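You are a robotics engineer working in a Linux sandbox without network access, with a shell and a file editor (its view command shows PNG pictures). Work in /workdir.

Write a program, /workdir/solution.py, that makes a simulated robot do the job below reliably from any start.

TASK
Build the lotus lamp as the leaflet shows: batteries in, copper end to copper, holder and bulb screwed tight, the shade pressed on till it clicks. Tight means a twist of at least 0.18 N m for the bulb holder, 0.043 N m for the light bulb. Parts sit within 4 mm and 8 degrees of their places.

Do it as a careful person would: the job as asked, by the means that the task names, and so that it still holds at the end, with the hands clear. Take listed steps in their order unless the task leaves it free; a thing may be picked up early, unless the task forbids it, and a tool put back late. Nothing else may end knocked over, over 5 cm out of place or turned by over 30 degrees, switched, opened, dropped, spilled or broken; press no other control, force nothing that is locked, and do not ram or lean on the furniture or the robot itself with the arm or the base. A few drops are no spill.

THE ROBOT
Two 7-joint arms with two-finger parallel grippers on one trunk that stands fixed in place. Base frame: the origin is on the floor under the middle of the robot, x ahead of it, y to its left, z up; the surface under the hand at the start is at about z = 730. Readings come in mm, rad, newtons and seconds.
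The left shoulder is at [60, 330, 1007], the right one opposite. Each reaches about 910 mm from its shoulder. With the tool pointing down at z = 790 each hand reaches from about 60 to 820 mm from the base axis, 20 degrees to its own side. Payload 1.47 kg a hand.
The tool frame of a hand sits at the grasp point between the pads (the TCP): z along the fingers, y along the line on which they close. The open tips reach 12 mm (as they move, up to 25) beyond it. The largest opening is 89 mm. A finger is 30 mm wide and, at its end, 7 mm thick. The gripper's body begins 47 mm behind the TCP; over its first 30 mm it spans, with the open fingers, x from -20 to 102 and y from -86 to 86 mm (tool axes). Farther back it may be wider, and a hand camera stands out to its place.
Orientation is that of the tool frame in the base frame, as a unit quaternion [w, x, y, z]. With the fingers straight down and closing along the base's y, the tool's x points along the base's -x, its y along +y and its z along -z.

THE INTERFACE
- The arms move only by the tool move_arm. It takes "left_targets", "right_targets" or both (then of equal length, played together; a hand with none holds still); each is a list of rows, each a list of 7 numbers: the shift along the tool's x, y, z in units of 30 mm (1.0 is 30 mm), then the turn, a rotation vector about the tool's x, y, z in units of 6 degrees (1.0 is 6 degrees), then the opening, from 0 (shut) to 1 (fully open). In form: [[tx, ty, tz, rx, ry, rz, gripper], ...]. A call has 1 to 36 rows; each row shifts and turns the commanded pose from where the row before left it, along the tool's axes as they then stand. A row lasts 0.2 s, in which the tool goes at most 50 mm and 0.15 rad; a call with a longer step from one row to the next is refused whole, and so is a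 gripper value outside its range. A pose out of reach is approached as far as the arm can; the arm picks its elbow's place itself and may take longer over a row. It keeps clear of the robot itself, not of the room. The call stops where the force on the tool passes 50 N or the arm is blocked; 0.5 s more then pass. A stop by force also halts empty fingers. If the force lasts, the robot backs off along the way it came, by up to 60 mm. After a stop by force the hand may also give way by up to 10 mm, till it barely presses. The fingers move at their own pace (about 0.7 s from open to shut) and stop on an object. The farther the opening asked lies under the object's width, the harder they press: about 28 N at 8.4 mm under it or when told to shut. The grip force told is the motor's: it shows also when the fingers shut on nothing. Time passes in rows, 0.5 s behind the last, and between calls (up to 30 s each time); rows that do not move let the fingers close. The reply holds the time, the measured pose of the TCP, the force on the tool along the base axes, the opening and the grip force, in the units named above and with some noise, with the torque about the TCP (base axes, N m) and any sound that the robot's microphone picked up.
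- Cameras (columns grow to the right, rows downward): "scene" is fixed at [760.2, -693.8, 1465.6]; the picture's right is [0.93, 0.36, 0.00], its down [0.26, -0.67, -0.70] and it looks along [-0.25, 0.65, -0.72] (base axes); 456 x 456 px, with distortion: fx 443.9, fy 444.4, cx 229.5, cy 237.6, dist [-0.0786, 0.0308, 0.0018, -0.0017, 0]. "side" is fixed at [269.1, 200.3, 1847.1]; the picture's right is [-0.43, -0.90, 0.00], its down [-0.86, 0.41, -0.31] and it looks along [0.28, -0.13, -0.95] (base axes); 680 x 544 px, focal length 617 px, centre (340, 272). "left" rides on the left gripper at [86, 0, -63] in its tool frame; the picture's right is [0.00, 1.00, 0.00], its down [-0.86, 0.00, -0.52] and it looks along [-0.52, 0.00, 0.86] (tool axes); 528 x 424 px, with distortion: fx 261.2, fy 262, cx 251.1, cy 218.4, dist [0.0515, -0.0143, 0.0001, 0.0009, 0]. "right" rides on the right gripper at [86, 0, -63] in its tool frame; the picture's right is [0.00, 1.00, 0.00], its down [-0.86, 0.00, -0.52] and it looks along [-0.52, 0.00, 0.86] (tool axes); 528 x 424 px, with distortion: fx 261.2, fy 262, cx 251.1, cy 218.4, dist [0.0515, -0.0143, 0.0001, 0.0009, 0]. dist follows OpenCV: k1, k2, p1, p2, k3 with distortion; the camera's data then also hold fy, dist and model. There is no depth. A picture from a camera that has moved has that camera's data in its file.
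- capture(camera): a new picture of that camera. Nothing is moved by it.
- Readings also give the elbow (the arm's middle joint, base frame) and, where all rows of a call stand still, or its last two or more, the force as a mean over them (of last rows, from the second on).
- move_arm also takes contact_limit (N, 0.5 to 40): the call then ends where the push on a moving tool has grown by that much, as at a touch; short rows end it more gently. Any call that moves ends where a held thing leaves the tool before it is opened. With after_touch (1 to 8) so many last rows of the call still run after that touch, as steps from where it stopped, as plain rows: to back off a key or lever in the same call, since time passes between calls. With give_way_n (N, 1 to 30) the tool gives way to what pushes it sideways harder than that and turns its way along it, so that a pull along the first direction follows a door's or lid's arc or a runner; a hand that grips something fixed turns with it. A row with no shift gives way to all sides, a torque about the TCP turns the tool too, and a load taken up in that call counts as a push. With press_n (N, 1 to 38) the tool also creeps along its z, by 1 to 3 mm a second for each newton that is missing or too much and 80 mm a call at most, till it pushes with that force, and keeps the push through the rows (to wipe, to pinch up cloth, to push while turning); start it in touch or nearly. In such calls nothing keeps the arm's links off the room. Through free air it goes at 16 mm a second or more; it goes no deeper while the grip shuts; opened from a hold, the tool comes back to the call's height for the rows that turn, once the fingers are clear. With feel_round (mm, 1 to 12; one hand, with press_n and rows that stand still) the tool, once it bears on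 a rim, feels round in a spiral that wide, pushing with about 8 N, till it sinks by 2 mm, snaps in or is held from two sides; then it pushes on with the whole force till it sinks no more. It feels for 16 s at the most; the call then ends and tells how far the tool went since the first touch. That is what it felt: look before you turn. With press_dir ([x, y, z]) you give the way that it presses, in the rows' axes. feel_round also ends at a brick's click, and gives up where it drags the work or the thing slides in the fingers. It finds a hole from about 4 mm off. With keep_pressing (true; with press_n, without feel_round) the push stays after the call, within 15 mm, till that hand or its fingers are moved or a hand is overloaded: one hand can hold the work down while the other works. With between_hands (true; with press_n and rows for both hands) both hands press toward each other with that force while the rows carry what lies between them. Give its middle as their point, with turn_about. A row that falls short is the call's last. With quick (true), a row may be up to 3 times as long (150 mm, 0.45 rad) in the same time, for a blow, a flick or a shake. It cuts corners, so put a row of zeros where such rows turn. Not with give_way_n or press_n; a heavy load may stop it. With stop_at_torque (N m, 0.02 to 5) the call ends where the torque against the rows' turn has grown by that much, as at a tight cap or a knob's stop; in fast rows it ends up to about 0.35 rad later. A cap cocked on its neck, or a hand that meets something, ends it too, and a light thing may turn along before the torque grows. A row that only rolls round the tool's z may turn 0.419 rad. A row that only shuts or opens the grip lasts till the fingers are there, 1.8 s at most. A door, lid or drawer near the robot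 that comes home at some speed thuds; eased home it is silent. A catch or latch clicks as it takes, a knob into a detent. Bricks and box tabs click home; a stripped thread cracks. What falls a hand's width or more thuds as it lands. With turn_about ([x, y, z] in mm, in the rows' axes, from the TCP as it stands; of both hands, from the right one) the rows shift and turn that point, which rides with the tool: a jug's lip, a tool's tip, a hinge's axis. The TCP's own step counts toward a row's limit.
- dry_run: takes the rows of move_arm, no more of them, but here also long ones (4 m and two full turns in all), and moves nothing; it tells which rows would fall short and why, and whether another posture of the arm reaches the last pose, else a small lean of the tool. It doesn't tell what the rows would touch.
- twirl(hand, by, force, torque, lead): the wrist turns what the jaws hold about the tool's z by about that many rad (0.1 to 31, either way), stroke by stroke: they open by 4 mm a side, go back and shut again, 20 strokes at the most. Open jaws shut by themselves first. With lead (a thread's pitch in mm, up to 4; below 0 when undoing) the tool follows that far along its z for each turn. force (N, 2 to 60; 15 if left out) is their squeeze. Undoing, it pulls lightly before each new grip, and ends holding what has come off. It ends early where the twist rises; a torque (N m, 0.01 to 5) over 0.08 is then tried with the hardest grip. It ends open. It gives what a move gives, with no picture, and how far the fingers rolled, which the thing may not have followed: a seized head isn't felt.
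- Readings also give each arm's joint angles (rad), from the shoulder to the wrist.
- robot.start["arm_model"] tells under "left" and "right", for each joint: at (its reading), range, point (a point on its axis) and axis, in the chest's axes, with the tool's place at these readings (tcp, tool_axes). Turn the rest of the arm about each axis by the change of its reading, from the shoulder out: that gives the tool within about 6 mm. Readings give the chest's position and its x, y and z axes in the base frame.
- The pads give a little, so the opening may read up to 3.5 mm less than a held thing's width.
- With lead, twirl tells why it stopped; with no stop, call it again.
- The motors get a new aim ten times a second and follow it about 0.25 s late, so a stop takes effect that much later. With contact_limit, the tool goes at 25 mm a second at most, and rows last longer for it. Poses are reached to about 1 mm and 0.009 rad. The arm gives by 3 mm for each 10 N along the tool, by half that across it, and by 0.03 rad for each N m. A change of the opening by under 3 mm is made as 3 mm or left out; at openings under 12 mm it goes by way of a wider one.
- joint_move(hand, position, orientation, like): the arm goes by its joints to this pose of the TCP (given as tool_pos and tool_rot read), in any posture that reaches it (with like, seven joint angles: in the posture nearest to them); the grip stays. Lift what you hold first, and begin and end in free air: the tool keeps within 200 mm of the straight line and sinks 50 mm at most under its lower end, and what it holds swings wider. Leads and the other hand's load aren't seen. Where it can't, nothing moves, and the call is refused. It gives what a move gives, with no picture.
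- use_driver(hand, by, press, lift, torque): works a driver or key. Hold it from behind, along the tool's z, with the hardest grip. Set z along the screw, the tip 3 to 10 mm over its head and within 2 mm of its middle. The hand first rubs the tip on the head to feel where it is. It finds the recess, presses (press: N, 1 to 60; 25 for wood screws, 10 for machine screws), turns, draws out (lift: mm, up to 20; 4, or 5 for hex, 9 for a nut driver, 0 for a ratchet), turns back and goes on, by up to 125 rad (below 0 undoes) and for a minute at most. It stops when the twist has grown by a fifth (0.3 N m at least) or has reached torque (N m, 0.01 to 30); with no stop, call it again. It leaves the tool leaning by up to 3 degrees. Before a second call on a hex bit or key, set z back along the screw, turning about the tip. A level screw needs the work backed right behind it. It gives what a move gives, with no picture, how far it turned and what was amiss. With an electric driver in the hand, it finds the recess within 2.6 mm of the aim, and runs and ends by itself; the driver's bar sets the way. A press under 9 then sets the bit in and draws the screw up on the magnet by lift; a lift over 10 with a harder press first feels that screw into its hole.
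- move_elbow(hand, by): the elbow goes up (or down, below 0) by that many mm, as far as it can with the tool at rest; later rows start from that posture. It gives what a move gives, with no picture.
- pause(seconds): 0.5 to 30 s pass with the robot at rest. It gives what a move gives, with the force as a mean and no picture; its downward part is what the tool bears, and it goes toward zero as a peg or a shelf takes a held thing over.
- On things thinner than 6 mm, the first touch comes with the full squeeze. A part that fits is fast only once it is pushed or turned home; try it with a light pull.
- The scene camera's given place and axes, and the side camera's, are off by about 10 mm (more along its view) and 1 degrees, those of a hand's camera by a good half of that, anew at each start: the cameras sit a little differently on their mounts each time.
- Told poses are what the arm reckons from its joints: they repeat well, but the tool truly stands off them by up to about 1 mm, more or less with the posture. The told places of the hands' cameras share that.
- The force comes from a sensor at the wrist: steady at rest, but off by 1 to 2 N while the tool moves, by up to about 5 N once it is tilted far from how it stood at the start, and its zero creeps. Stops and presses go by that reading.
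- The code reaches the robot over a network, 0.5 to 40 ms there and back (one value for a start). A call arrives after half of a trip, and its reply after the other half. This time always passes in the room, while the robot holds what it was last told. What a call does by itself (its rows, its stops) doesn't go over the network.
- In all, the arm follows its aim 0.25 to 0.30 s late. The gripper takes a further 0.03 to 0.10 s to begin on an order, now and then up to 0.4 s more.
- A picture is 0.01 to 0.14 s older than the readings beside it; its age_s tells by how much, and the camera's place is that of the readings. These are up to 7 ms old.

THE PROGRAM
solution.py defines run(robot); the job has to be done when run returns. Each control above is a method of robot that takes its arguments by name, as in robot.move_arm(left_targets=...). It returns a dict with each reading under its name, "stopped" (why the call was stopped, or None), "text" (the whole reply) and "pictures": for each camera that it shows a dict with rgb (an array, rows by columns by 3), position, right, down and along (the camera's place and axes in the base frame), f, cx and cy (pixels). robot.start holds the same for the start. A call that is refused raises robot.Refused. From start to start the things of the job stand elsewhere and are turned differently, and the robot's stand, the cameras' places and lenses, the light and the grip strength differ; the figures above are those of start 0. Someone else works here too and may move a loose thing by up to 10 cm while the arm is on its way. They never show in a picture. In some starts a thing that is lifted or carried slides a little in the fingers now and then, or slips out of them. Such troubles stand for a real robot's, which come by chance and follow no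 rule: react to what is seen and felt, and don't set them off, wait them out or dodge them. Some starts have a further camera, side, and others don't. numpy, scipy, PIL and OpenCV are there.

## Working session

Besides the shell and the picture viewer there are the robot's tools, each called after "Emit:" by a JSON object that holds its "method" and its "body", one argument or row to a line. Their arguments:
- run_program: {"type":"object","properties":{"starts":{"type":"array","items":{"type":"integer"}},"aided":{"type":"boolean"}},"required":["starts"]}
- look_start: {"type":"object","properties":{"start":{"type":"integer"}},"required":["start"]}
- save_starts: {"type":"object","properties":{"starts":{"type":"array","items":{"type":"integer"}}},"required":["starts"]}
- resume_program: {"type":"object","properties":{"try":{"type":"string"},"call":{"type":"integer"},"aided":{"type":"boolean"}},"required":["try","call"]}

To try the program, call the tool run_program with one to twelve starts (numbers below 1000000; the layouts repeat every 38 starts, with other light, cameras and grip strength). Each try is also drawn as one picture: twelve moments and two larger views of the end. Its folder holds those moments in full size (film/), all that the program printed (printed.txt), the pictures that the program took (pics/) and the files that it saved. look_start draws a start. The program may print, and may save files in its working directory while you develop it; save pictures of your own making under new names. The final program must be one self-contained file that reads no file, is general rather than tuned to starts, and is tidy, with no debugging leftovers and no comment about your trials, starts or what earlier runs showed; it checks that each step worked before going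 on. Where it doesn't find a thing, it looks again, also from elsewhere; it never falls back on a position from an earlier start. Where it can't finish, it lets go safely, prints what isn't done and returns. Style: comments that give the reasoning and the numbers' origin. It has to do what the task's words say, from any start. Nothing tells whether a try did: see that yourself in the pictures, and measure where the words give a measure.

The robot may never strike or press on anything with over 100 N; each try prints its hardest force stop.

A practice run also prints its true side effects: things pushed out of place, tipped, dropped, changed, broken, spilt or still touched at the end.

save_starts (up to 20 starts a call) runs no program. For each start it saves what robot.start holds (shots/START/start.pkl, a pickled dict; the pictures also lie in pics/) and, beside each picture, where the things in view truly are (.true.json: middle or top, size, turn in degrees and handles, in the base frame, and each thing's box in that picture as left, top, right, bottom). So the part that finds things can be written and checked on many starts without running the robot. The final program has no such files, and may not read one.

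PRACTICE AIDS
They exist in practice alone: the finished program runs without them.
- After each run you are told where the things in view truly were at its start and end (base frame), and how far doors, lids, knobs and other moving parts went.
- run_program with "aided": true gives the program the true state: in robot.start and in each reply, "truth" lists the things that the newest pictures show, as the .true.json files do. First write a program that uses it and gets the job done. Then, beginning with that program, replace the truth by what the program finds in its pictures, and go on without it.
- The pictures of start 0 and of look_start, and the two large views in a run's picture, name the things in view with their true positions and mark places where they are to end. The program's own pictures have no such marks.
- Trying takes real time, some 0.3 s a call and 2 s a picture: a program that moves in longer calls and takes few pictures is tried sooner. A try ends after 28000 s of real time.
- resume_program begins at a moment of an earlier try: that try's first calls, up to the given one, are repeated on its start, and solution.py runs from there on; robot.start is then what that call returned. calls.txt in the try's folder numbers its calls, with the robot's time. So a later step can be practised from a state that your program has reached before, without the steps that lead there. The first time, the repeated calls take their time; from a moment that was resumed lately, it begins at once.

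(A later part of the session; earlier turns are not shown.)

```bash
cd /workdir && sed -n 1,480p solution.py
```

```text
import itertools

import cv2
import numpy as np
from scipy.optimize import least_squares
from scipy.spatial.transform import Rotation

UP = np.array([0.0, 0.0, 1.0])
TABLE = 730.0           # given height of the table top
BOARD = TABLE + 6       # the two parts boards are 6 mm thick
FULL_GAP = 88.8         # finger gap that the opening 1 reads


class Trouble(Exception):
    """A step did not go as planned; it can be tried again after a fresh look."""


class Askew(Trouble):
    """A part has been seen to sit badly; it can be taken again from there without a fresh look."""


# ---------------------------------------------------------------- geometry
# Poses are 4 x 4 matrices in the base frame, lengths are in mm, angles in degrees.

def unit(v):
    return v / np.maximum(np.linalg.norm(v, axis=-1, keepdims=True), 1e-9)


def wrap(angle, period=360.0):
    return (angle + period / 2) % period - period / 2


def bearing(v):
    return np.degrees(np.arctan2(v[1], v[0]))


def level(angle):
    """The level unit vector with that bearing."""
    return np.array([np.cos(np.radians(angle)), np.sin(np.radians(angle)), 0.0])


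def turn(vector):
    """Rotation matrix of a rotation vector in degrees."""
    return cv2.Rodrigues(np.radians(np.array(vector, float)))[0]


def turn_vector(rot):
    return np.degrees(Rotation.from_matrix(rot).as_rotvec())


def swing(a, b):
    """Rotation vector of the shortest turn that takes direction a to direction b."""
    axis = np.cross(a, b)
    return unit(axis) * np.degrees(np.arctan2(np.linalg.norm(axis), a @ b))


def pose(position=(0, 0, 0), rot=np.eye(3)):
    result = np.eye(4)
    result[:3, :3], result[:3, 3] = rot, position
    return result


def shifted(frame, by):
    return pose(frame[:3, 3] + by, frame[:3, :3])


def carry(frame, points):
    return points @ frame[:3, :3].T + frame[:3, 3]


inverse = np.linalg.inv
FINGERS_DOWN = np.diag([1.0, -1.0, -1.0])


def tool(yaw, lean=0.0):
    """Tool orientation with the camera side toward yaw and the fingers leaning toward that side."""
    return turn(UP * yaw) @ turn([0, -lean, 0]) @ FINGERS_DOWN


def split(rot):
    """A tool orientation as (swing of the fingers from straight down, yaw of the camera side)."""
    tip = swing(-UP, rot[:, 2])
    return tip, bearing(turn(-tip) @ rot[:, 0])


# ---------------------------------------------------------------- the arms

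CAMERA = np.array([86.0, 0.0, -63.0])   # given place of a hand's camera in the tool frame
CAMERA_TILT = 31.0                      # it looks back toward the fingers by this much


def fingertip(gap):
    """How far the tips reach beyond the TCP: they swing on 55 mm links, 12 open and 25 nearly shut."""
    return np.sqrt(55 ** 2 - (gap / 2 - 8.93) ** 2) - 30.04


def gripper_boxes(gap):
    """The hand as boxes (lowest and highest corner) in the tool frame: six for the fingers, then the rest."""
    pad, tip = gap / 2, fingertip(gap)
    finger = np.array([[[-15.5, pad, tip - 11], [15.5, pad + 7.5, tip]],
                       [[-16, pad, tip - 46], [16, pad + 14, tip - 11]],
                       [[-16, pad, tip - 75], [16, pad + 23, tip - 46]]])
    rest = [[[-12, -pad - 45, -100], [12, pad + 45, tip - 60]],     # knuckles
            [[-26, -55, -85], [26, 55, -46]],                       # palm
            [[-60, -48, -330], [42, 48, -83]],                      # motor and wrist
            [[24, -15, -130], [116, 15, -75]],                      # camera on its bracket
            [[76, -15, -75], [104, 15, -62]]]                       # the camera's front
    return np.concatenate([finger, np.sort(finger * [1, -1, 1], axis=1), rest])


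def corners(box):
    return np.array(list(itertools.product(*box.T)))


def hand_cloud(hand):
    return carry(hand, np.vstack([box_edges(*box)[::5, 0] for box in gripper_boxes(FULL_GAP)]))


class Arm:
    """One arm. Rows count from the commanded pose, so that pose is tracked here."""

    def __init__(self, robot, side):
        self.robot, self.side = robot, side
        self.sign = 1 if side == "left" else -1
        self.shoulder = np.array([60.0, 330.0 * self.sign, 1007.0])
        self.mount = np.zeros(6)        # how the camera sits off its told place
        self.heard = ""
        self.read(robot.start)
        self.command, self.adrift = self.pose, False
        self.opening = min(1.0, self.gap / FULL_GAP)

    def read(self, reply):
        w, x, y, z = reply[self.side + "_tool_rot"]
        self.pose = pose(reply[self.side + "_tool_pos"], Rotation.from_quat([x, y, z, w]).as_matrix())
        self.force = np.array(reply[self.side + "_wrist_force"])
        self.gap = reply[self.side + "_finger_gap"]
        self.squeeze = reply[self.side + "_finger_force"]
        self.joints = np.degrees(reply[self.side + "_joint angles"])
        self.elbow = np.array(reply[self.side + "_elbow"])
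        self.stopped = reply.get("stopped") or ""
        self.heard += " ".join(line for line in reply.get("text", "").splitlines() if "heard" in line)

    def distance(self, point):
        return np.linalg.norm(point[..., :2] - self.shoulder[:2], axis=-1)

    def heading(self, point):
        return bearing(point[:2] - self.shoulder[:2])

    def roll(self, goal):
        """About how far the last joint stands from the middle of its range of +-175 degrees."""
        return wrap(split(goal[:3, :3])[1] - self.heading(goal[:3, 3]))

    def wrist(self, goal):
        """Where the forearm ends: 247 up the tool and 76 beside it, toward the shoulder (from the arm's model)."""
        along, joint = goal[:3, 2], goal[:3, 3] - 247 * goal[:3, 2]
        toward = self.shoulder - joint
        return joint + 76 * unit(toward - along * (toward @ along))

    def stretch(self, goal):
        return np.linalg.norm(self.wrist(goal) - self.shoulder)

    def strain(self, goal):
        """A cost that is 0 for an easy pose and grows toward the ends of the arm's range."""
        stretch, roll = self.stretch(goal), abs(self.roll(goal))
        if not 175 < stretch < 638 or roll > 172:
            return np.inf
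        # Where the tool comes into line with the forearm, the wrist may flip over.
        reach = unit(self.wrist(goal) - self.shoulder)
        bend = np.arctan2(goal[:3, 2] @ unit(reach * reach[2] - UP), goal[:3, 2] @ reach) - self.fold(stretch)
        return (0.3 * max(0, stretch - 600, (250 - stretch) / 2) + 6 * max(0, stretch - 630)
                + 0.15 * max(0, roll - 90) + max(0, roll - 140, 4 * (roll - 157))
                + 0.25 * max(0, 20 - np.degrees(bend)))

    @staticmethod
    def fold(stretch):
        """The angle in rad between the forearm (351 long, after an upper arm of 298) and the line to the shoulder."""
        return np.arccos(np.clip((stretch ** 2 + 351 ** 2 - 298 ** 2) / (2 * stretch * 351), -1, 1))

    def forearm(self, goal):
        """Points along the forearm, taking the elbow to be up."""
        wrist, fold = self.wrist(goal), self.fold(self.stretch(goal))
        back = unit(self.shoulder - wrist)
        return np.linspace(wrist, wrist + 351 * (np.cos(fold) * back + np.sin(fold) * unit(UP - back * back[2])), 7)

    def cloud(self):
        """Points on the hand and round the forearm, which is about 110 thick, as they stand."""
        line = np.linspace(self.wrist(self.pose), self.elbow, 10)
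        return np.vstack([hand_cloud(self.pose)] + [line + 55 * way for way in np.r_[np.eye(3), -np.eye(3)]])

    def path(self, goals, step=45.0):
        """Poses, one a row, through the goals. The yaw takes the way round that the last joint allows."""
        at, (tip, yaw) = self.command[:3, 3], split(self.command[:3, :3])
        near = self.heading(at) + self.sign * self.joints[6]
        yaw = near + wrap(yaw - near)
        poses = []
        for goal in goals:
            to, (to_tip, to_yaw) = goal[:3, 3], split(goal[:3, :3])
            if abs(wrap(to_yaw - yaw)) < 25 and np.linalg.norm(to - at) < 150:
                to_yaw = yaw + wrap(to_yaw - yaw)
            else:
                to_yaw = self.heading(to) + self.roll(goal)
            angle = np.linalg.norm(to_tip - tip) + abs(to_yaw - yaw)
            count = int(max(np.linalg.norm(to - at) / step, angle / min(8.0, step))) + 1    # a row may turn 8.6
            for t in np.arange(1, count + 1) / count:
                rot = turn(tip + (to_tip - tip) * t) @ tool(yaw + (to_yaw - yaw) * t)
                poses.append(pose(at + (to - at) * t, rot))
            at, tip, yaw = to, to_tip, to_yaw
        return poses

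    def rows(self, poses):
        steps = [inverse(a) @ b for a, b in zip([self.command] + poses, poses)]
        rows = [np.r_[s[:3, 3] / 30, turn_vector(s[:3, :3]) / 6, self.opening] for s in steps]
        return {self.side + "_targets": np.round(rows, 6).tolist()}

    def can_reach(self, *goals):
        poses = self.path(goals)
        poses = poses[::-(len(poses) // 36 + 1)][::-1]
        verdict = self.robot.dry_run(**self.rows(poses))["text"]
        return "every row is in reach" in verdict

    def run(self, poses, **options):
        for first in range(0, len(poses), 36):
            batch = poses[first:first + 36]
            self.read(self.robot.move_arm(**self.rows(batch), **options))
            self.command = batch[-1]
            if self.stopped:
                break

    def lose_track(self):
        self.command, self.adrift = self.pose, True

    def move(self, *goals, gap=None, step=45.0, free=True):
        """Goes through the goals and checks the arrival. free: the tool ends touching nothing."""
        if gap is not None:
            self.opening = min(1.0, gap / FULL_GAP)
        self.run(self.path(goals, step) + [goals[-1]])
        miss = inverse(self.command) @ self.pose
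        far = np.linalg.norm(miss[:3, 3]) > 6 or np.linalg.norm(turn_vector(miss[:3, :3])) > 3
        if self.stopped or (far and not self.adrift):
            self.lose_track()
            raise Trouble(f"the {self.side} hand did not arrive ({self.stopped or 'out of reach'})")
        if free:
            # The joints stick by about 0.5 mm, so one reading corrects only a third of the belief.
            share = 1.0 if self.adrift else 0.35
            self.command = self.command @ pose(miss[:3, 3] * share, turn(turn_vector(miss[:3, :3]) * share))
            self.adrift = False

    def touch(self, goal, limit, step=4.0):
        """Goes straight toward the goal; true if a push of that many newtons ended it early."""
        start = self.command[:3, 3]
        self.run(self.path([goal], step), contact_limit=limit)
        if not self.stopped:
            return False
        if "as much as was asked" not in self.stopped:
            self.lose_track()
            raise Trouble(f"the {self.side} hand was stopped ({self.stopped})")
        way = unit(goal[:3, 3] - start)
        self.command = pose(start + way * ((self.pose[:3, 3] - start) @ way), goal[:3, :3])
        return True

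    def fingers(self, gap):
        self.opening = min(1.0, gap / FULL_GAP)
        self.run([self.command] * 3)

    def press(self, newtons, **options):
        """Pushes straight down, however the tool stands."""
        self.run([self.command] * 2, press_n=newtons, press_dir=(-self.command[2, :3]).tolist(), **options)
        self.lose_track()

    def twirl(self, **options):
        """Turns what lies between the fingers clockwise; true once the twist has reached the torque asked."""
        self.read(self.robot.twirl(hand=self.side, **options))
        self.lose_track()
        self.opening = min(1.0, self.gap / FULL_GAP)
        return "rose to the torque" in self.stopped

    def pose_at(self, joints):
        """The tool's pose at these joint angles, by the arm's model."""
        model, frame = self.robot.start["arm_model"][self.side], pose(self.shoulder * UP)
        for angle, point, axis in zip(joints - np.degrees(model["at"]), model["point"], model["axis"]):
            frame = frame @ pose(point, turn(angle * np.array(axis))) @ pose(-np.array(point))
        return frame @ pose(model["tcp"], np.transpose(model["tool_axes"]))

    def rest(self, aside=0):
        """Goes up and beside the work (aside: degrees farther out), in a posture that leaves each joint room."""
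        posture = np.array([-15 - 7 * self.sign - aside, -26, 0, 122, 0, 84, 0])
        for stage in range(20):
            if abs(posture - self.joints).max() < 5:
                return
            if stage == 0:
                self.adrift = True      # with a joint at its end, this move may fall short
                self.move(self.raised(self.command, 1090))
            self.swing_toward(posture)
        raise Trouble(f"the {self.side} hand does not get to its rest")

    def swing_toward(self, posture):
        """One move by the joints. Where the direct way would dip to the lamp's 300 mm, some joints go first."""
        way, hand = posture - self.joints, np.vstack([corners(box) for box in gripper_boxes(self.gap)])

        def dip(step):
            lowest = min(carry(self.pose_at(self.joints + step * k / 6), hand)[:, 2].min() for k in range(1, 7))
            return max(0, TABLE + 305 - lowest)

        def steps():
            if not dip(way):
                yield way
            parts = [np.clip(way, -45, 45) * some for some in itertools.product((0, 1), repeat=7)]
            yield from sorted((part for part in parts if abs(part).max() > 4),
                              key=lambda part: dip(part) - abs(part).sum() / 20)[:30]

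        for step in steps():
            goal = self.pose_at(self.joints + step)
            x, y, z, w = Rotation.from_matrix(goal[:3, :3]).as_quat().tolist()
            try:
                self.read(self.robot.joint_move(hand=self.side, position=goal[:3, 3].tolist(), orientation=[w, x, y, z],
                                                like=np.radians(self.joints + step).tolist()))
            except self.robot.Refused:
                continue
            self.lose_track()
            if not self.stopped:
                return
            break
        raise Trouble(f"the {self.side} hand does not get to its rest ({self.stopped or 'no way'})")

    @property
    def wound_up(self):
        """Over many moves the joints drift toward their ends, or the wrist flips over."""
        return (abs(self.joints[[0, 2, 4]]) > [85, 85, 110]).any() or self.joints[5] < 10

    def drawn_in(self, goal):
        """The goal, moved level toward the shoulder as far as the arm's length demands."""
        while self.stretch(goal) > 625 and self.distance(goal[:3, 3]) > 300:
            goal = shifted(goal, -10 * level(self.heading(goal[:3, 3])))
        return goal

    def raised(self, goal, height):
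        return self.drawn_in(shifted(goal, UP * max(0, height - goal[2, 3])))

    def look(self):
        return View(self.robot.capture(camera=self.side)["pictures"][self.side], self)


# ---------------------------------------------------------------- pictures

class View:
    """A picture of a hand's camera with the camera's corrected place."""

    def __init__(self, picture, arm):
        self.rgb = np.ascontiguousarray(picture["rgb"], np.uint8)
        self.focal = np.array([picture["f"], picture.get("fy", picture["f"])], float)
        self.centre = np.array([picture["cx"], picture["cy"]], float)
        self.dist = np.array(picture.get("dist", [0] * 5), float)
        axes = Rotation.from_matrix(np.array([picture["right"], picture["down"], picture["along"]]).T)
        self.told = pose(picture["position"], axes.as_matrix())
        self.hand, self.gap = arm.pose, arm.gap
        self.correct(arm.mount)
        # Logarithms make contrast independent of the light's strength: brightness, red-green, yellow-blue.
        log = np.log(cv2.GaussianBlur(self.rgb.astype(np.float32), (0, 0), 0.6) + 16)
        red, green, blue = cv2.split(log)
        self.tones = np.dstack([log.mean(2), 1.3 * (red - green), 1.3 * ((red + green) / 2 - blue)])

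    def correct(self, mount):
        frame = self.told @ small_move(mount)
        self.eye, self.axes = frame[:3, 3], frame[:3, :3]
        self.clear = np.zeros(self.rgb.shape[:2], np.uint8)
        self.clear[3:-3, 3:-3] = 1
        self.hide_hand(self.hand, self.gap)

    def hide(self, points):
        """Leaves out the part of the picture that a convex thing with these corners covers."""
        points = points[(points - self.eye) @ self.axes[:, 2] > 15]
        if len(points) > 2:
            cv2.fillConvexPoly(self.clear, cv2.convexHull(np.round(self.project(points)).astype(np.int32)), 0)

    def hide_hand(self, hand, gap):
        for box in gripper_boxes(gap)[:8]:
            self.hide(carry(hand, corners(box + [[-0.5], [0.5]])))

    def shows(self, points):
        column, row = np.clip(np.round(self.project(points)).astype(int), 0, np.array(self.clear.shape[::-1]) - 1).T
        return self.clear[row, column].T > 0

    def project(self, points):
        q = (points - self.eye) @ self.axes
        depth = np.maximum(q[..., 2], 1e-3)
        x, y = np.clip(q[..., 0] / depth, -2, 2), np.clip(q[..., 1] / depth, -2, 2)
        k1, k2, p1, p2, k3 = self.dist
        r = np.minimum(x * x + y * y, 3)
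        bent = [x * k + 2 * p1 * x * y + p2 * (r + 2 * x * x), y * k + p1 * (r + 2 * y * y) + 2 * p2 * x * y]
        return np.stack(bent, -1) * self.focal + self.centre

    def rays(self, pixels):
        """Unit directions of these pixels in the camera's own axes."""
        flat = ((pixels - self.centre) / self.focal).reshape(-1, 1, 2)
        flat = cv2.undistortPoints(flat, np.eye(3), self.dist).reshape(-1, 2)
        return unit(np.c_[flat, np.ones(len(flat))])

    def sample(self, image, points):
        """Values of the image where a 2D array of points shows; 0 outside the picture."""
        return cv2.remap(image, self.project(points).astype(np.float32), None, cv2.INTER_LINEAR)


# ---------------------------------------------------------------- shapes and their fit to pictures

def spaced(line, step):
    """Points about a step apart along a broken line, and the line's direction at each."""
    points, ways = [], []
    for a, b in zip(line[:-1], line[1:]):
        count = max(1, round(np.linalg.norm(b - a) / step))
        points.append(a + (np.arange(count)[:, None] + 0.5) / count * (b - a))
        ways.append(np.tile(unit(b - a), (count, 1)))
    return np.vstack(points), np.vstack(ways)


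def circle(radius, height, step):
    angles = np.linspace(0, 2 * np.pi, int(np.clip(2 * np.pi * radius / step, 12, 90)) + 1)
    return np.c_[radius * np.cos(angles), radius * np.sin(angles), np.full(len(angles), height)]


def box_edges(low, high):
    """Rows of point and the normals of the two faces that meet there, along the edges of a box."""
    box, rows = np.array([low, high], float), []
    for axis, i, j in itertools.product(range(3), (0, 1), (0, 1)):
        first, second = (axis + 1) % 3, (axis + 2) % 3
        ends = box.copy()
        ends[:, first], ends[:, second] = box[i, first], box[j, second]
        rows += [[point, (2 * i - 1) * np.eye(3)[first], (2 * j - 1) * np.eye(3)[second]]
                 for point in spaced(ends, 2.5)[0]]
    return np.array(rows)


class Shape:
    """A body turned about z from a profile of (radius, height), with what stands out from it.

    rings are its sharp round edges; petal is half the rim of one of its fold petals;
    blocks are boxes on it, each there four times, mirrored in x and y.
    """

    def __init__(self, profile, rings, petal=(), fold=1, blocks=()):
        self.profile, self.petal, self.fold = np.array(profile, float), np.array(petal, float), fold
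        self.middle = np.array([0, 0, self.profile[[0, -1], 1].mean()])
        wall, ways = spaced(self.profile, 2.0)
        slopes = np.arctan2(-ways[:, 0], ways[:, 1])
        # At a rounded outer corner the outline stays while the normal sweeps from one wall to the next.
        legs = np.diff(self.profile, axis=0)
        legs = np.arctan2(-legs[:, 0], legs[:, 1])
        for corner, before, after in zip(self.profile[1:], legs, legs[1:]):
            if tuple(corner) not in rings:
                sweep = np.arange(before, after, 0.08)[1:]
                wall, slopes = np.vstack([wall, np.tile(corner, (len(sweep), 1))]), np.r_[slopes, sweep]
        self.wall = np.c_[wall, np.cos(slopes), np.sin(slopes)]
        self.blocks = [np.sort(np.array(block) * [x, y, 1], axis=0)
                       for block in blocks for x in (1, -1) for y in (1, -1)]
        self.creases = np.vstack([np.zeros((0, 3, 3))] + [box_edges(*block) for block in self.blocks])
        lines = [self.petal * [1, side, 1] @ turn(UP * 360 * k / fold).T
                 for k in range(fold) for side in (1, -1) if len(petal)]
        lines += [circle(*ring, 2.0) for ring in rings]
        self.points, self.ways = (np.vstack(column) for column in zip(*(spaced(line, 3.0) for line in lines)))

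    def surface(self):
        """Points about 3 mm apart all over the shape."""
        skin = np.vstack([[0, self.profile[0, 1]], self.profile, [0, self.profile[-1, 1]]])
        points = [circle(radius, height, 3.0) for radius, height in np.vstack([spaced(skin, 3.0)[0], self.profile])]
        points += [self.creases[:, 0]]
        if len(self.petal):
            rim = spaced(np.vstack([[10, 5, 3], self.petal]), 3.0)[0]       # petals spring from low on the hub
            # Across its width a petal is cupped, by 0.27 of its half width.
            blade = np.array([(x, y * t, z - 0.27 * y * (1 - t * t))
                              for x, y, z in rim for t in np.linspace(-1, 1, int(y / 1.5) + 2)])
            points += [blade @ turn(UP * 360 * k / self.fold).T for k in range(self.fold)]
        return np.vstack(points)

    def edges(self, eye):
        """The edge points that an eye sees, and for each the direction across the edge."""
        radius, height, out, up = self.wall.T
        cosine = (radius * out - up * (eye[2] - height)) / np.maximum(out * np.hypot(*eye[:2]), 1e-6)
        grazed = abs(cosine) < 1
        angle = np.arctan2(eye[1], eye[0]) + np.r_[np.arccos(cosine[grazed]), -np.arccos(cosine[grazed])]
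        radius, height, out, up = np.tile(self.wall[grazed], (2, 1)).T
```

```bash
cd /workdir && sed -n 481,980p solution.py
```

```text
        facing = (self.creases[:, 1:] * (eye - self.creases[:, :1])).sum(2) > 0
        outline = self.creases[facing[:, 0] != facing[:, 1]]
        sharp = np.vstack([self.points, outline[:, 0]])
        ways = np.vstack([self.ways, np.cross(outline[:, 1], outline[:, 2])])
        points = np.vstack([np.c_[radius * np.cos(angle), radius * np.sin(angle), height], sharp])
        normals = np.vstack([np.c_[out * np.cos(angle), out * np.sin(angle), up], unit(np.cross(ways, sharp - eye))])
        sight = points[:, None] + unit(eye - points)[:, None] * np.array([[1, 2, 4, 7, 11, 16, 22, 30]]).T
        body = np.interp(sight[..., 2] + 0.02, self.profile[:, 1], self.profile[:, 0], 0, 0)
        seen = (np.hypot(sight[..., 0], sight[..., 1]) > body - 0.25).all(1)
        for low, high in self.blocks:
            seen &= ~((sight > low + 0.05) & (sight < high - 0.05)).all(2).any(1)
        return points[seen], normals[seen]


class Lines:
    """Straight edges, each given by its ends, which can be fitted like a shape."""

    def __init__(self, ends, step):
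        self.points, self.ways = (np.vstack(column) for column in zip(*(spaced(pair, step) for pair in ends)))
        self.middle = self.points.mean(0)

    def edges(self, eye):
        return self.points, unit(np.cross(self.ways, self.points - eye))


def find_edges(shape, frame, views, reach):
    """Looks up to reach mm across each edge of the shape for an edge in the pictures.

    Returns rows of point, normal, offset of the edge found, its weight (0 to 1) and the pixel size.
    """
    steps = np.linspace(-1, 1, 25)
    rows = [np.zeros((0, 9))]
    for view in views:
        points, normals = shape.edges(carry(inverse(frame), view.eye))
        points, normals = carry(frame, points), normals @ frame[:3, :3].T
        clear = view.shows(points)
        points, normals = points[clear], normals[clear]
        if not len(points):
            continue
        pixel = np.linalg.norm(points - view.eye, axis=1) / view.focal[0]
        span = np.maximum(reach, 1.5 * pixel)
        line = points[:, None] + normals[:, None] * (span[:, None] * steps)[..., None]
        half = (normals * 0.7 * pixel[:, None])[:, None]
        rise = np.linalg.norm(view.sample(view.tones, line + half) - view.sample(view.tones, line - half), axis=2)
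        peak = np.zeros_like(rise)
        peak[:, 1:-1] = (rise[:, 1:-1] >= rise[:, :-2]) & (rise[:, 1:-1] > rise[:, 2:])
        each, best = np.arange(len(rise)), np.clip(np.argmax(peak * np.sqrt(rise) * np.exp(-steps ** 2), 1), 1, 23)
        before, top, after = (rise[each, best + k] for k in (-1, 0, 1))
        between = np.clip(0.5 * (before - after) / np.minimum(before - 2 * top + after, -1e-6), -0.5, 0.5)
        # Grain makes steps of about 0.03 in the tones; from 0.18 on an edge is beyond doubt.
        weight = np.clip((top - 0.03) / 0.15, 0, 1) * peak[each, best]
        rows.append(np.c_[points, normals, (steps[best] + between / 12) * span, weight, pixel])
    return np.vstack(rows)


def agreement(shape, frame, views):
    """The share of the shape's edges, 0 to 1, that the pictures show within a pixel of their place."""
    rows = find_edges(shape, frame, views, 0)
    return (rows[:, 7] * np.exp(-0.5 * (rows[:, 6] / rows[:, 8]) ** 2)).sum() / max(len(rows), 30)


def fit(shape, guess, views, reach=4.0, slack=(20, 20, 20, 20, 20, 20), axes=np.eye(3)):
    """Moves the shape from the guess till its edges lie on those of the pictures.

    slack tells how far the guess may be wrong: mm along the axes, then degrees about them.
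    """
    both = np.kron(np.eye(2), axes)
    stiffness = both @ np.diag(np.r_[slack[:3], np.radians(slack[3:])] ** -2.0) @ both.T
    frame = guess
    for span in reach * np.array([1, 1, 0.7, 0.7, 0.5, 0.35, 0.25, 0.2]):
        rows = find_edges(shape, frame, views, span)
        centre = carry(frame, shape.middle)
        slopes = np.c_[rows[:, 3:6], np.cross(rows[:, :3] - centre, rows[:, 3:6])]
        offset, weight, pixel = rows[:, 6:].T
        strayed = np.r_[centre - carry(guess, shape.middle), np.radians(turn_vector(frame[:3, :3] @ guess[:3, :3].T))]
        change = np.zeros(6)
        for narrowing in (2, 3, 4, 5):
            misfit = (offset - slopes @ change) * narrowing / np.maximum(span, 2 * pixel)
            trust = weight / (1 + misfit ** 2) / (2 * pixel) ** 2
            change = np.linalg.solve(slopes.T @ (slopes * trust[:, None]) + stiffness,
                                     slopes.T @ (trust * offset) - stiffness @ strayed)
        frame = pose(centre + change[:3], turn(np.degrees(change[3:]))) @ shifted(frame, -centre)
    return frame


# ---------------------------------------------------------------- how a camera sits on its hand

# The outline of an open finger as the camera sees it, in the tool frame: its end, the pad's end and far side, its back.
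FINGER = np.array([[(15, 47, 10.4), (15, 50.5, 10.4)], [(10, 44.5, 10.8), (-10, 44.5, 10.8)],
                   [(-14.6, 44.5, 6), (-14.6, 44.5, -20)], [(15, 51.8, 8), (15, 51.8, -2)]])
FINGERS = Lines(np.concatenate([FINGER, FINGER * [1, -1, 1]]), 1.0)


def small_move(six):
    """The pose of a shift in mm and a rotation vector in degrees."""
    return pose(six[:3], turn(six[3:]))


def shared_marks(views):
    """Marks that show in two pictures: for each, the pictures' numbers and the rays in their cameras' axes."""
    sift, matcher = cv2.SIFT_create(contrastThreshold=0.015), cv2.BFMatcher()
    found = []
    for number, view in enumerate(views):
        marks, looks = sift.detectAndCompute(cv2.cvtColor(view.rgb, cv2.COLOR_RGB2GRAY), None)
        if len(marks) > 10:
            # OpenCV's SIFT reports its marks a quarter of a pixel too far right and down.
            found.append((number, view.rays(np.array([mark.pt for mark in marks]) - 0.25), looks))
    pairs = [((a[0], b[0]), (a[1][best.queryIdx], b[1][best.trainIdx]))
             for a, b in itertools.combinations(found, 2)
             for best, second in matcher.knnMatch(a[2], b[2], 2)
             if best.distance < 0.7 * second.distance
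             and a[1][best.queryIdx] @ b[1][best.trainIdx] < 0.9999]    # the fingers never move in the picture
    if len(pairs) < 60:
        raise Trouble("the pictures show too little to check the camera")
    return (np.array(column) for column in zip(*pairs))


def calibrate(views):
    """How the camera truly sits on the hand, and the places of the marks that it has seen twice.

    With the right mount the two rays to a mark meet. That tells its turn; the fingers tell its place.
    """
    numbers, rays = shared_marks(views)
    # The given errors of the mount, then those of the arm's pose for each picture.
    spread = np.vstack([[6, 6, 9, 0.6, 0.6, 0.6]] + [[0.6, 0.6, 0.6, 0.1, 0.1, 0.1]] * len(views))

    def lines(errors):
        mount, *strays = errors.reshape(-1, 6) * spread
        cameras = np.array([view.told @ small_move(mount + stray) for view, stray in zip(views, strays)])[numbers]
        return cameras[..., :3, 3], (cameras[..., :3, :3] @ rays[..., None])[..., 0]

    def misses(errors):
        eyes, ways = lines(errors)
        normals = np.cross(unit(eyes[:, 1] - eyes[:, 0])[:, None], ways)
        return views[0].focal[0] * (normals[:, 0] * ways[:, 1]).sum(1) / np.linalg.norm(normals, axis=(1, 2))

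    def residuals(errors, pixels):
        off = misses(errors) / pixels
        return np.r_[np.sign(off) * np.sqrt(np.log1p(off ** 2)), errors]      # false pairs count little

    errors = np.zeros(spread.size)
    for pixels in (5, 2, 0.8, 0.35):
        errors = least_squares(residuals, errors, args=(pixels,), max_nfev=25).x
    mounts = []
    for view in views:
        view.correct(errors[:6] * spread[0])
        view.clear[:] = 1
        seen = fit(FINGERS, view.hand, [view], 5.0, (5, 5, 5, 0.1, 0.1, 0.1), view.hand[:3, :3])
        mount = inverse(view.told) @ view.hand @ inverse(seen) @ pose(view.eye, view.axes)
        mounts.append(np.r_[mount[:3, 3], turn_vector(mount[:3, :3])])

    eyes, ways = lines(errors)
    across = np.cross(ways[:, 0], ways[:, 1])
    square = np.maximum((across ** 2).sum(1), 1e-9)
    depth = (np.cross(eyes[:, 1] - eyes[:, 0], ways[:, 1]) * across).sum(1) / square
    sure = (abs(misses(errors)) < 0.5) & (square > 0.02) & (depth > 0)
    return np.median(mounts, axis=0), (eyes[:, 0] + ways[:, 0] * depth[:, None])[sure]


# ---------------------------------------------------------------- the parts
# Sizes were measured in close pictures. A part's z runs up its hole from its underside.

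# Colours in the pictures' tones, counted from the grey of the table.
MOSS, GREEN, DULL_GREEN, LEAF_GREEN = (-0.7, -0.28, 0), (-0.85, -0.88, 0.1), (-0.9, -0.65, 0.17), (-0.9, -1.2, 0.16)
PINK, PALE_PINK, WHITE, BLACK = (-0.07, 0.72, -0.04), (0.09, 0.29, -0.02), (0.22, 0, 0), (-1.1, 0, 0)
YELLOW, AMBER, BLUE, COPPER = (-0.2, 0.16, 1.3), (-0.35, 0.35, 1.2), (-0.5, -0.32, -0.83), (-0.3, 0.47, 0.73)
GREY, WOOD, SHADED_WOOD = (0, 0, 0), (-0.19, 0.21, 0.45), (-0.9, 0.28, 0.57)


class Kind:
    """A kind of part.

    paints: its colours, each with the heights between which it shows.
    grips: where the pads may close on it, as (width, lowest height for the fingertips, highest height).
    rolls: it may be found lying.
    """

    def __init__(self, name, shape, paints=(), grips=(), rolls=False, cloud=None):
        self.name, self.shape, self.paints, self.grips, self.rolls = name, shape, paints, grips, rolls
        self.cloud = shape.surface() if cloud is None else cloud
        self.height = shape.profile[-1, 1]
        self.radius = np.linalg.norm(self.cloud[:, :2], axis=1).max()
        self.period = 360 / shape.fold if shape.fold > 1 else 0     # after this turn it looks the same; 0 if round

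    def reversed(self, frame):
        """The part's frame with its ends changed round, so that its widest stretch stays in place."""
        radius, height = self.shape.profile.T
        return frame @ pose(2 * UP * height[radius > 0.95 * radius.max()].mean(), turn([180, 0, 0]))


class Thing:
    def __init__(self, kind, frame):
        self.kind, self.frame = kind, frame

    @property
    def centre(self):
        return carry(self.frame, self.kind.shape.middle)

    @property
    def cloud(self):
        return carry(self.frame, self.kind.cloud)


def turned(profile, sharp, *holes, **more):
    """A shape whose profile has sharp edges at the listed corners."""
    return Shape(profile, [profile[k] for k in sharp] + list(holes), **more)


def hub(radius, height, petal=(), fold=1):
    """A ring with the 9 mm hole for the stem; petals hide its lower edge."""
    return turned([(radius, 0), (radius, height)], [1] if petal else [0, 1], (4.3, height), petal=petal, fold=fold)


STEM_TOP = 228.0
FOOT_PROFILE = [(59.7, 0), (59.7, 12.5), (58.9, 14)]
CRADLE = 25.0           # a battery lies this far beside the stem, along the foot's x, with its axis 21 high
FOOT = Kind("lamp foot", turned(FOOT_PROFILE, [0, 2], fold=2, blocks=[
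    [(25.8, CRADLE - 10.2, 14), (29.8, CRADLE + 10.2, 26.5)],       # contact plate
    [(15.5, CRADLE + 7.5, 14), (25.8, CRADLE + 10.2, 22)],          # the fins beside it
    [(15.5, CRADLE - 10.2, 14), (25.8, CRADLE - 7.5, 22)]]), [(MOSS, 0, 99)])
STEM = Kind("stem", turned([(4, 14), (4, STEM_TOP)], [1]), grips=[(8, 207, 226), (8, 218, 227)])
BATTERY = Kind("battery", turned([(6.8, -25), (6.8, 23.2)], [0, 1], (6.8, 9.2)),
               [(BLUE, -99, 9), (COPPER, 10, 99)], [(13.6, -9, 9)], rolls=True)
COVER = Kind("foot cover", turned([(54.4, 0), (54.4, 16.7), (49.7, 23.6), (11.7, 23.61), (11.7, 40)],
                                  [0, 1, 2, 4], (4.3, 40)), [(GREEN, 0, 99)], [(23, 27, 40)])
SLEEVE = Kind("stem sleeve", hub(8.8, 16), [(DULL_GREEN, 0, 99)], [(17.6, 2, 16)], rolls=True)
LEAF = Kind("leaf pair", hub(11, 12, [(14, 10.5, 7.4), (22, 16.9, 10.7), (32, 20.6, 13.5), (42, 20.8, 14.7),
                                      (54, 17.1, 14.5), (66, 9.6, 12.7), (76.3, 0, 9.7)], 2),
            [(LEAF_GREEN, 0, 99)], [(22, 3, 12)])
CALYX = Kind("calyx", hub(13.2, 14, [(15, 7.7, 3.8), (20, 10, 4.6), (26, 9.8, 5.6), (32, 6.7, 6.1), (39.5, 0, 7)], 5),
             [(LEAF_GREEN, 0, 99)], [(26, 7, 14)])
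LARGE = Kind("large petal tier", hub(11.2, 16, [(43.4, 26.1, 16), (56.2, 22, 20.5), (69, 13.2, 25.6),
                                                (81.7, 0, 31.4)], 6), [(PINK, 0, 99)], [(22, 9, 16)])
MEDIUM = Kind("medium petal tier", hub(11.2, 16, [(37.1, 21.8, 19.4), (45.7, 19.6, 24.5), (54.4, 12, 31.9),
                                                  (63, 0, 41.3)], 6), [(PALE_PINK, 0, 99)], [(22, 9.5, 16)])
SMALL = Kind("small petal tier", hub(11.2, 16, [(33.3, 18.3, 23.4), (37.8, 16.2, 27), (42.4, 10.5, 34.3),
                                                (46.9, 0, 45.5)], 6), [(WHITE, 16, 16)], [(22, 10.5, 16)])
SPACER = Kind("spacer", hub(9.2, 9), [(WHITE, 0, 99)], [(18, 1.5, 9)], rolls=True)
CROWN = Kind("stamen crown", hub(12.2, 10), [(YELLOW, 10, 10)], [(42.6, 2, 10)],
             cloud=np.vstack([hub(12.2, 10).surface(), circle(21.3, 3, 3), circle(21.3, 8, 3)]))    # with its stamens
HOLDER = Kind("bulb holder", turned([(16.1, 0), (16.1, 19), (11.8, 19.01), (11.8, 33)], [0, 1, 3], (7.3, 33)),
              [(BLACK, 0, 99)], [(32, 8, 19), (23.6, 21, 33)], rolls=True)
BULB = Kind("light bulb", turned([(5, 0), (6.3, 2.1), (6.3, 14), (7.6, 14.01), (11.1, 22), (11.3, 35.7), (7.7, 43.4)],
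                                 [0, 3, 6]), [(WHITE, 17, 99)], [(22.2, 21, 37)], rolls=True)
SHADE = Kind("shade", turned([(15.7, 0), (17, 8), (20.5, 18), (22, 30), (19.7, 42), (14.5, 52), (6, 60), (3, 63)],
                             [0], (12, 0)), [(AMBER, 0, 99)], [(44, 23, 37)], rolls=True)
STAND = Kind("wooden ring", turned([(13, 0), (13, 10)], [0, 1], (8, 10)), [(SHADED_WOOD, 10, 10)])

# The leaflet's order after the batteries: kind, height of its underside above the table
# (the hubs' heights summed up) and the turn of its petals from the foot's y, across the batteries.
STACK = [(COVER, 14, 0), (SLEEVE, 54, 0), (LEAF, 70, 60), (SLEEVE, 82, 0), (LEAF, 98, 150), (SLEEVE, 110, 0),
         (CALYX, 126, 0), (LARGE, 140, 0), (SPACER, 156, 0), (MEDIUM, 165, 30), (SPACER, 181, 0),
         (SMALL, 190, 0), (CROWN, 206, 0), (HOLDER, 216, 0), (BULB, 236, 0), (SHADE, 236, 0)]
# These stand higher by so much till they are screwed or pressed home.
PROUD = {HOLDER: 4.5, BULB: 6.0, SHADE: 1.2}


# ---------------------------------------------------------------- finding the parts

CELL = 2.0


def likeness(tones, colour):
    """How near the tones are to a colour, 0 to 1. Shading shifts brightness, and glare pales strong colours."""
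    spread = [0.12 if colour == WHITE else 0.4, 0.06 + 0.3 * abs(colour[1]), 0.06 + 0.3 * abs(colour[2])]
    off = (tones - np.float32(colour)) / np.float32(spread)
    if colour == WHITE:
        off[..., 0] = np.minimum(off[..., 0], 0)
    if colour == BLACK:
        off[..., 0] = np.maximum(off[..., 0], 0)
    return np.exp(-0.5 * (off ** 2).sum(-1))


def disc(radius):
    size = 2 * round(radius / CELL) + 1
    return cv2.getStructuringElement(cv2.MORPH_ELLIPSE, (size, size))


def patches(mask):
    """Outlines of the patches in a mask, largest first, without thin strands."""
    mask = cv2.morphologyEx(np.uint8(mask), cv2.MORPH_OPEN, disc(6))
    outlines = cv2.findContours(mask, cv2.RETR_EXTERNAL, cv2.CHAIN_APPROX_SIMPLE)[0]
    if not outlines:
        raise Trouble("the table and its boards are not to be seen")
    return sorted(outlines, key=cv2.contourArea, reverse=True)


def spacer_likeness(frame, views):
    """How clearly a darker hole and, where lit, no tint of wood show: from 0.15 up for a spacer, else 0 or less."""
    marks, weights = [], []
    for view in views:
        facing = frame[:3, 2] @ unit(view.eye - frame[:3, 3])
        face = frame if facing > 0 else SPACER.reversed(frame)
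        hole, ring, body = (view.sample(view.tones, carry(face, points)[None])[0] for points in (
            circle(1.5, SPACER.height, 2), circle(6.7, SPACER.height, 2), SPACER.cloud * [0.85, 0.85, 1]))
        tint = np.median(body[body[:, 0] >= np.percentile(body[:, 0], 70), 2])
        marks.append(min(np.percentile(ring[:, 0], 25) - np.median(hole[:, 0]), WOOD[2] - tint))
        weights.append(facing ** 2 + 0.01)
    return np.average(marks, weights=weights) if views else 0.0


def best_fit(kind, guess, views, enough):
    """The best fit of a part near the guess, however it is tipped, and its agreement with the pictures."""
    shape, rot = kind.shape, guess[:3, :3]
    upright = turn(swing(rot[:, 2], UP)) @ rot
    starts = [rot, upright] + [upright @ turn(UP * kind.period * k / 3) for k in (1, 2) if 0 < kind.period < 90]
    starts += [turn(level(way) * tip) @ upright for tip in ((35, 90, 115, 65) if kind.rolls else (16,))
               for way in range(0, 360, 30 if tip >= 90 else 60)]
    centre, bottom = carry(guess, shape.middle), carry(guess, kind.cloud)[:, 2].min()
    best, score = guess, 0.0

    def attempt(frame):
        nonlocal best, score
        frame = fit(shape, frame, views, np.clip(kind.radius / 2, 5, 8))
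        # A part sunk into the table would hide its ill-fitting end, so sinking counts against it.
        agreed = agreement(shape, frame, views) - 0.08 * max(0, TABLE - 3 - carry(frame, kind.cloud)[:, 2].min())
        if kind is SPACER:      # its few edges also fit on many other things
            agreed += np.clip(spacer_likeness(frame, views) - 0.15, -0.3, 0)
        if agreed > score:
            best, score = frame, agreed

    for count, start in enumerate(starts):
        if count < 2 or score < enough:
            frame = pose(centre, start) @ pose(-shape.middle)
            attempt(shifted(frame, UP * (bottom - carry(frame, kind.cloud)[:, 2].min())))
    # A part that leans on a board's edge lies between those starts, so the best of them is rocked and pushed about.
    for _ in range(3):
        frame, before = best, score
        if kind.rolls:
            attempt(kind.reversed(frame))
        for way in range(0, 360, 60):
            if score < enough:
                attempt(frame @ pose(shape.middle, turn(level(way) * 22)) @ pose(-shape.middle))
                attempt(shifted(frame, level(way) * 9))
        if score < before + 0.03:
            break
    if kind is BATTERY:     # colour tells its ends apart more surely than edges do
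        ends = carry(best, np.array([[UP * z * end for z in range(13, 21)] for end in (1, -1)]))
        warmth = sum(view.sample(view.tones, ends)[..., 2].sum(1) for view in views)
        best = best if warmth[0] > warmth[1] else kind.reversed(best)
    return best, score


class Map:
    """The table from above: the median of the pictures, laid on a plane half way up the low parts.

    Tall things (the stem, the hands) fall on different cells in each picture and drop out.
    """

    def __init__(self, views, leaflet):
        self.views = views
        x, y = np.meshgrid(np.arange(180, 960, CELL), np.arange(-640, 820, CELL), indexing="ij")
        self.grid = np.dstack([x, y, np.full(x.shape, TABLE + 15)])
        layers = np.array([view.sample(view.tones, self.grid) for view in views])
        seen = np.array([view.shows(self.grid) & (unit(view.eye - self.grid)[..., 2] > 0.65) for view in views])
        covered = seen.any(0)

        # The grey table is the bright ground with the least colour; it is each picture's white balance.
        rough = self.median(layers, seen)
        bright = covered & (rough[..., 0] > np.median(rough[covered, 0]) - 0.15)
        tint = np.linalg.norm(rough[..., 1:], axis=2)
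        grey = bright & (tint < np.percentile(tint[bright], 40))
        for layer, cells in zip(layers, seen):
            layer -= np.median(layer[cells & grey] if (cells & grey).sum() > 200 else rough[grey], axis=0)
        self.tones = self.median(layers, seen)

        self.bare, wood = (likeness(self.tones, colour) > 0.5 for colour in (GREY, WOOD))
        self.table = cv2.fillConvexPoly(np.zeros(x.shape, np.uint8), cv2.convexHull(patches(self.bare)[0]), 1) > 0
        self.boards = np.any([self.board(patch) for patch in patches(wood & self.table)[:2]], axis=0)
        # White parts are hardly brighter than the table, so its uneven lighting is taken out.
        ground = np.float32((self.bare | wood) & self.table)
        light = cv2.GaussianBlur(ground * (self.tones[..., 0] - np.float32(WOOD[0]) * wood), (0, 0), 12)
        self.tones[..., 0] -= light / (cv2.GaussianBlur(ground, (0, 0), 12) + 0.02)

        # The leaflet's drawings look like parts, so the ground at and behind it is not searched.
        behind = np.zeros(covered.shape, np.uint8)
        behind[self.cells(leaflet)] = 1
        behind = cv2.dilate(np.maximum.accumulate(behind, axis=0), disc(60)) > 0
        self.free = (cv2.dilate(np.uint8(self.table), disc(10)) > 0) & ~behind & (x < 880)

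    @staticmethod
    def median(layers, seen):
        ranked = np.sort(np.where(seen[..., None], layers, np.float32(9)), axis=0)
        count = seen.sum(0)[None, ..., None]
        low, high = (np.take_along_axis(ranked, np.maximum(k, 0), 0)[0] for k in ((count - 1) // 2, count // 2))
        return np.where(count[0] > 0, (low + high) / 2, np.float32(-0.5))

    def board(self, patch):
        """The cells of the board that shows as this patch, and 2 mm round it. Its sides are fitted one by one."""
        ends = self.grid[0, 0, :2] + CELL * cv2.boxPoints(cv2.minAreaRect(patch))[:, ::-1]
        ends = np.c_[ends, np.full(4, BOARD)]
        inside = True
        for side in zip(ends, np.roll(ends, 1, axis=0)):
            views = [view for view in self.views if unit(view.eye - np.mean(side, axis=0))[2] > 0.65]
            frame = fit(Lines(np.array([side]), 5.0), pose(), views, 14, (20, 20, 0.01, 0.01, 0.01, 5))
            a, b = carry(frame, np.array(side))
            inward = unit(np.cross(UP, b - a))
            inside &= (self.grid - a) @ inward * np.sign((ends.mean(0) - a) @ inward) > -2
        return inside

    def cells(self, points):
        index = np.round((points[..., :2] - self.grid[0, 0, :2]) / CELL).astype(int)
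        return tuple(np.moveaxis(np.clip(index, 0, np.array(self.grid.shape[:2]) - 1), -1, 0))

    def ground(self, points):
        return np.where(self.boards[self.cells(points)], BOARD, TABLE)

    def footprint(self, points, margin=0):
        mask = np.zeros(self.free.shape, np.uint8)
        mask[self.cells(points)] = 1
        return cv2.dilate(cv2.morphologyEx(mask, cv2.MORPH_CLOSE, disc(4)), disc(margin)) > 0

    def matches(self, kind):
        """For each cell, how well the part's colours match there, and the best way for it to lie."""
        ways = [turn(UP * yaw) for yaw in np.arange(0, kind.period or 1, 10)]
        if kind.rolls:
            ways += [turn(level(way) * 90) for way in range(0, 360, 15 if kind.height > 20 else 60)]
        colours = [likeness(self.tones, colour) * self.free for colour, _, _ in kind.paints]
        half = int(np.linalg.norm(kind.cloud - kind.shape.middle, axis=1).max() / CELL) + 7
        scores = []
        for way in ways:
            cells = np.round((kind.cloud - kind.shape.middle) @ way.T / CELL).astype(int)[:, :2] + half
            score = 0
            for colour, (_, low, high) in zip(colours, kind.paints):
                inside = np.zeros((2 * half + 1,) * 2, np.uint8)
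                inside[tuple(cells[(kind.cloud[:, 2] >= low) & (kind.cloud[:, 2] <= high)].T)] = 1
                inside = cv2.morphologyEx(inside, cv2.MORPH_CLOSE, disc(2))
                halo = np.float32(cv2.dilate(inside, disc(10)) - cv2.dilate(inside, disc(2)))
                score += cv2.filter2D(colour, -1, np.float32(inside / inside.sum() - halo / halo.sum()))
            scores.append(score / len(colours))
        best = np.max(scores, axis=0)
        if kind in (SMALL, SPACER):     # white hardly shows on the table, but the hub's dark hole does
            brightness = self.tones[..., 0].copy()
            ring = cv2.circle(np.zeros((7, 7), np.uint8), (3, 3), 3, 1)
            best = np.maximum(best, 0) / 2 + np.clip(cv2.erode(brightness, ring) - brightness, 0, 0.5)
        return best, np.array(ways)[np.argmax(scores, axis=0)]

    def find(self, kind, count, refuted=()):
        """The likeliest parts of the kind. Colour proposes places; the edges in the pictures decide.

        refuted are places where a close look has not borne one out. The ground under a part is not searched again.
        """
        score, ways = self.matches(kind)
        score *= self.free
        found, inland = [], self.distances(~self.table)
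        for _ in range(count + 6):
            cell = np.unravel_index(np.argmax(score), score.shape)
            place, colour = self.grid[cell], float(score[cell])
            if colour < 0.08 or sum(merit > colour + 0.7 for merit, _ in found) >= count:
                break
            score[np.linalg.norm(self.grid - place, axis=2) < 18] = 0
            guess = shifted(pose(rot=ways[cell]) @ pose(-kind.shape.middle), place)
            guess[2, 3] += self.ground(place) - carry(guess, kind.cloud)[:, 2].min()
            views = sorted((view for view in self.views if view.shows(place)),
                           key=lambda view: np.linalg.norm(view.eye - place))
            frame, agreed = best_fit(kind, guess, views[:5], 0.72)
            thing = Thing(kind, frame)
            lies = abs(thing.cloud[:, 2].min() - TABLE - 3) < 10 and inland[self.cells(thing.centre)] > 6
            if lies and agreed > 0.2 and np.linalg.norm((thing.centre - place)[:2]) < 18:
                doubts = sum(np.linalg.norm(spot - thing.centre) < 12 for spot in refuted)
                found.append((agreed + colour - 0.4 * doubts, thing))
        things = []
        for _, thing in sorted(found, key=lambda entry: -entry[0]):
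            if len(things) < count and self.free[self.cells(thing.centre)]:
                things.append(thing)
                self.free &= ~self.footprint(thing.cloud, 3)
        return things

    def distances(self, mask):
        """For each cell, how far it is to the nearest cell of the mask."""
        return CELL * cv2.distanceTransform(np.uint8(~mask), cv2.DIST_L2, cv2.DIST_MASK_PRECISE)


def leaflet_marks(marks):
    """Of the marks in the room, those in a dense patch above the parts' height."""
    marks = marks[(marks[:, 2] > TABLE + 60) & (marks[:, 2] < TABLE + 300)]
    places = np.unique(np.round(marks / 10), axis=0) * 10
    return places[(np.linalg.norm(places[:, None] - places, axis=2) < 45).sum(1) > 5]


# ---------------------------------------------------------------- the lamp

SURE = 0.56     # the lamp's agreement is above this where it stands, and near 0.2 elsewhere


class Lamp:
    """The foot and its stem, with the parts put on so far. It is fitted to pictures like one shape."""

    middle = np.zeros(3)

    def __init__(self, frame):
        self.frame, self.parts = frame, []      # the parts' frames count from the foot's
        self.body, self.girth = np.zeros((0, 3)), np.zeros(320)
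        self.add(FOOT, pose())
        self.add(STEM, pose())

    def add(self, kind, frame):
        self.parts.append(Thing(kind, frame))
        self.body = np.vstack([self.body, self.parts[-1].cloud])
        if kind is not BATTERY:
```

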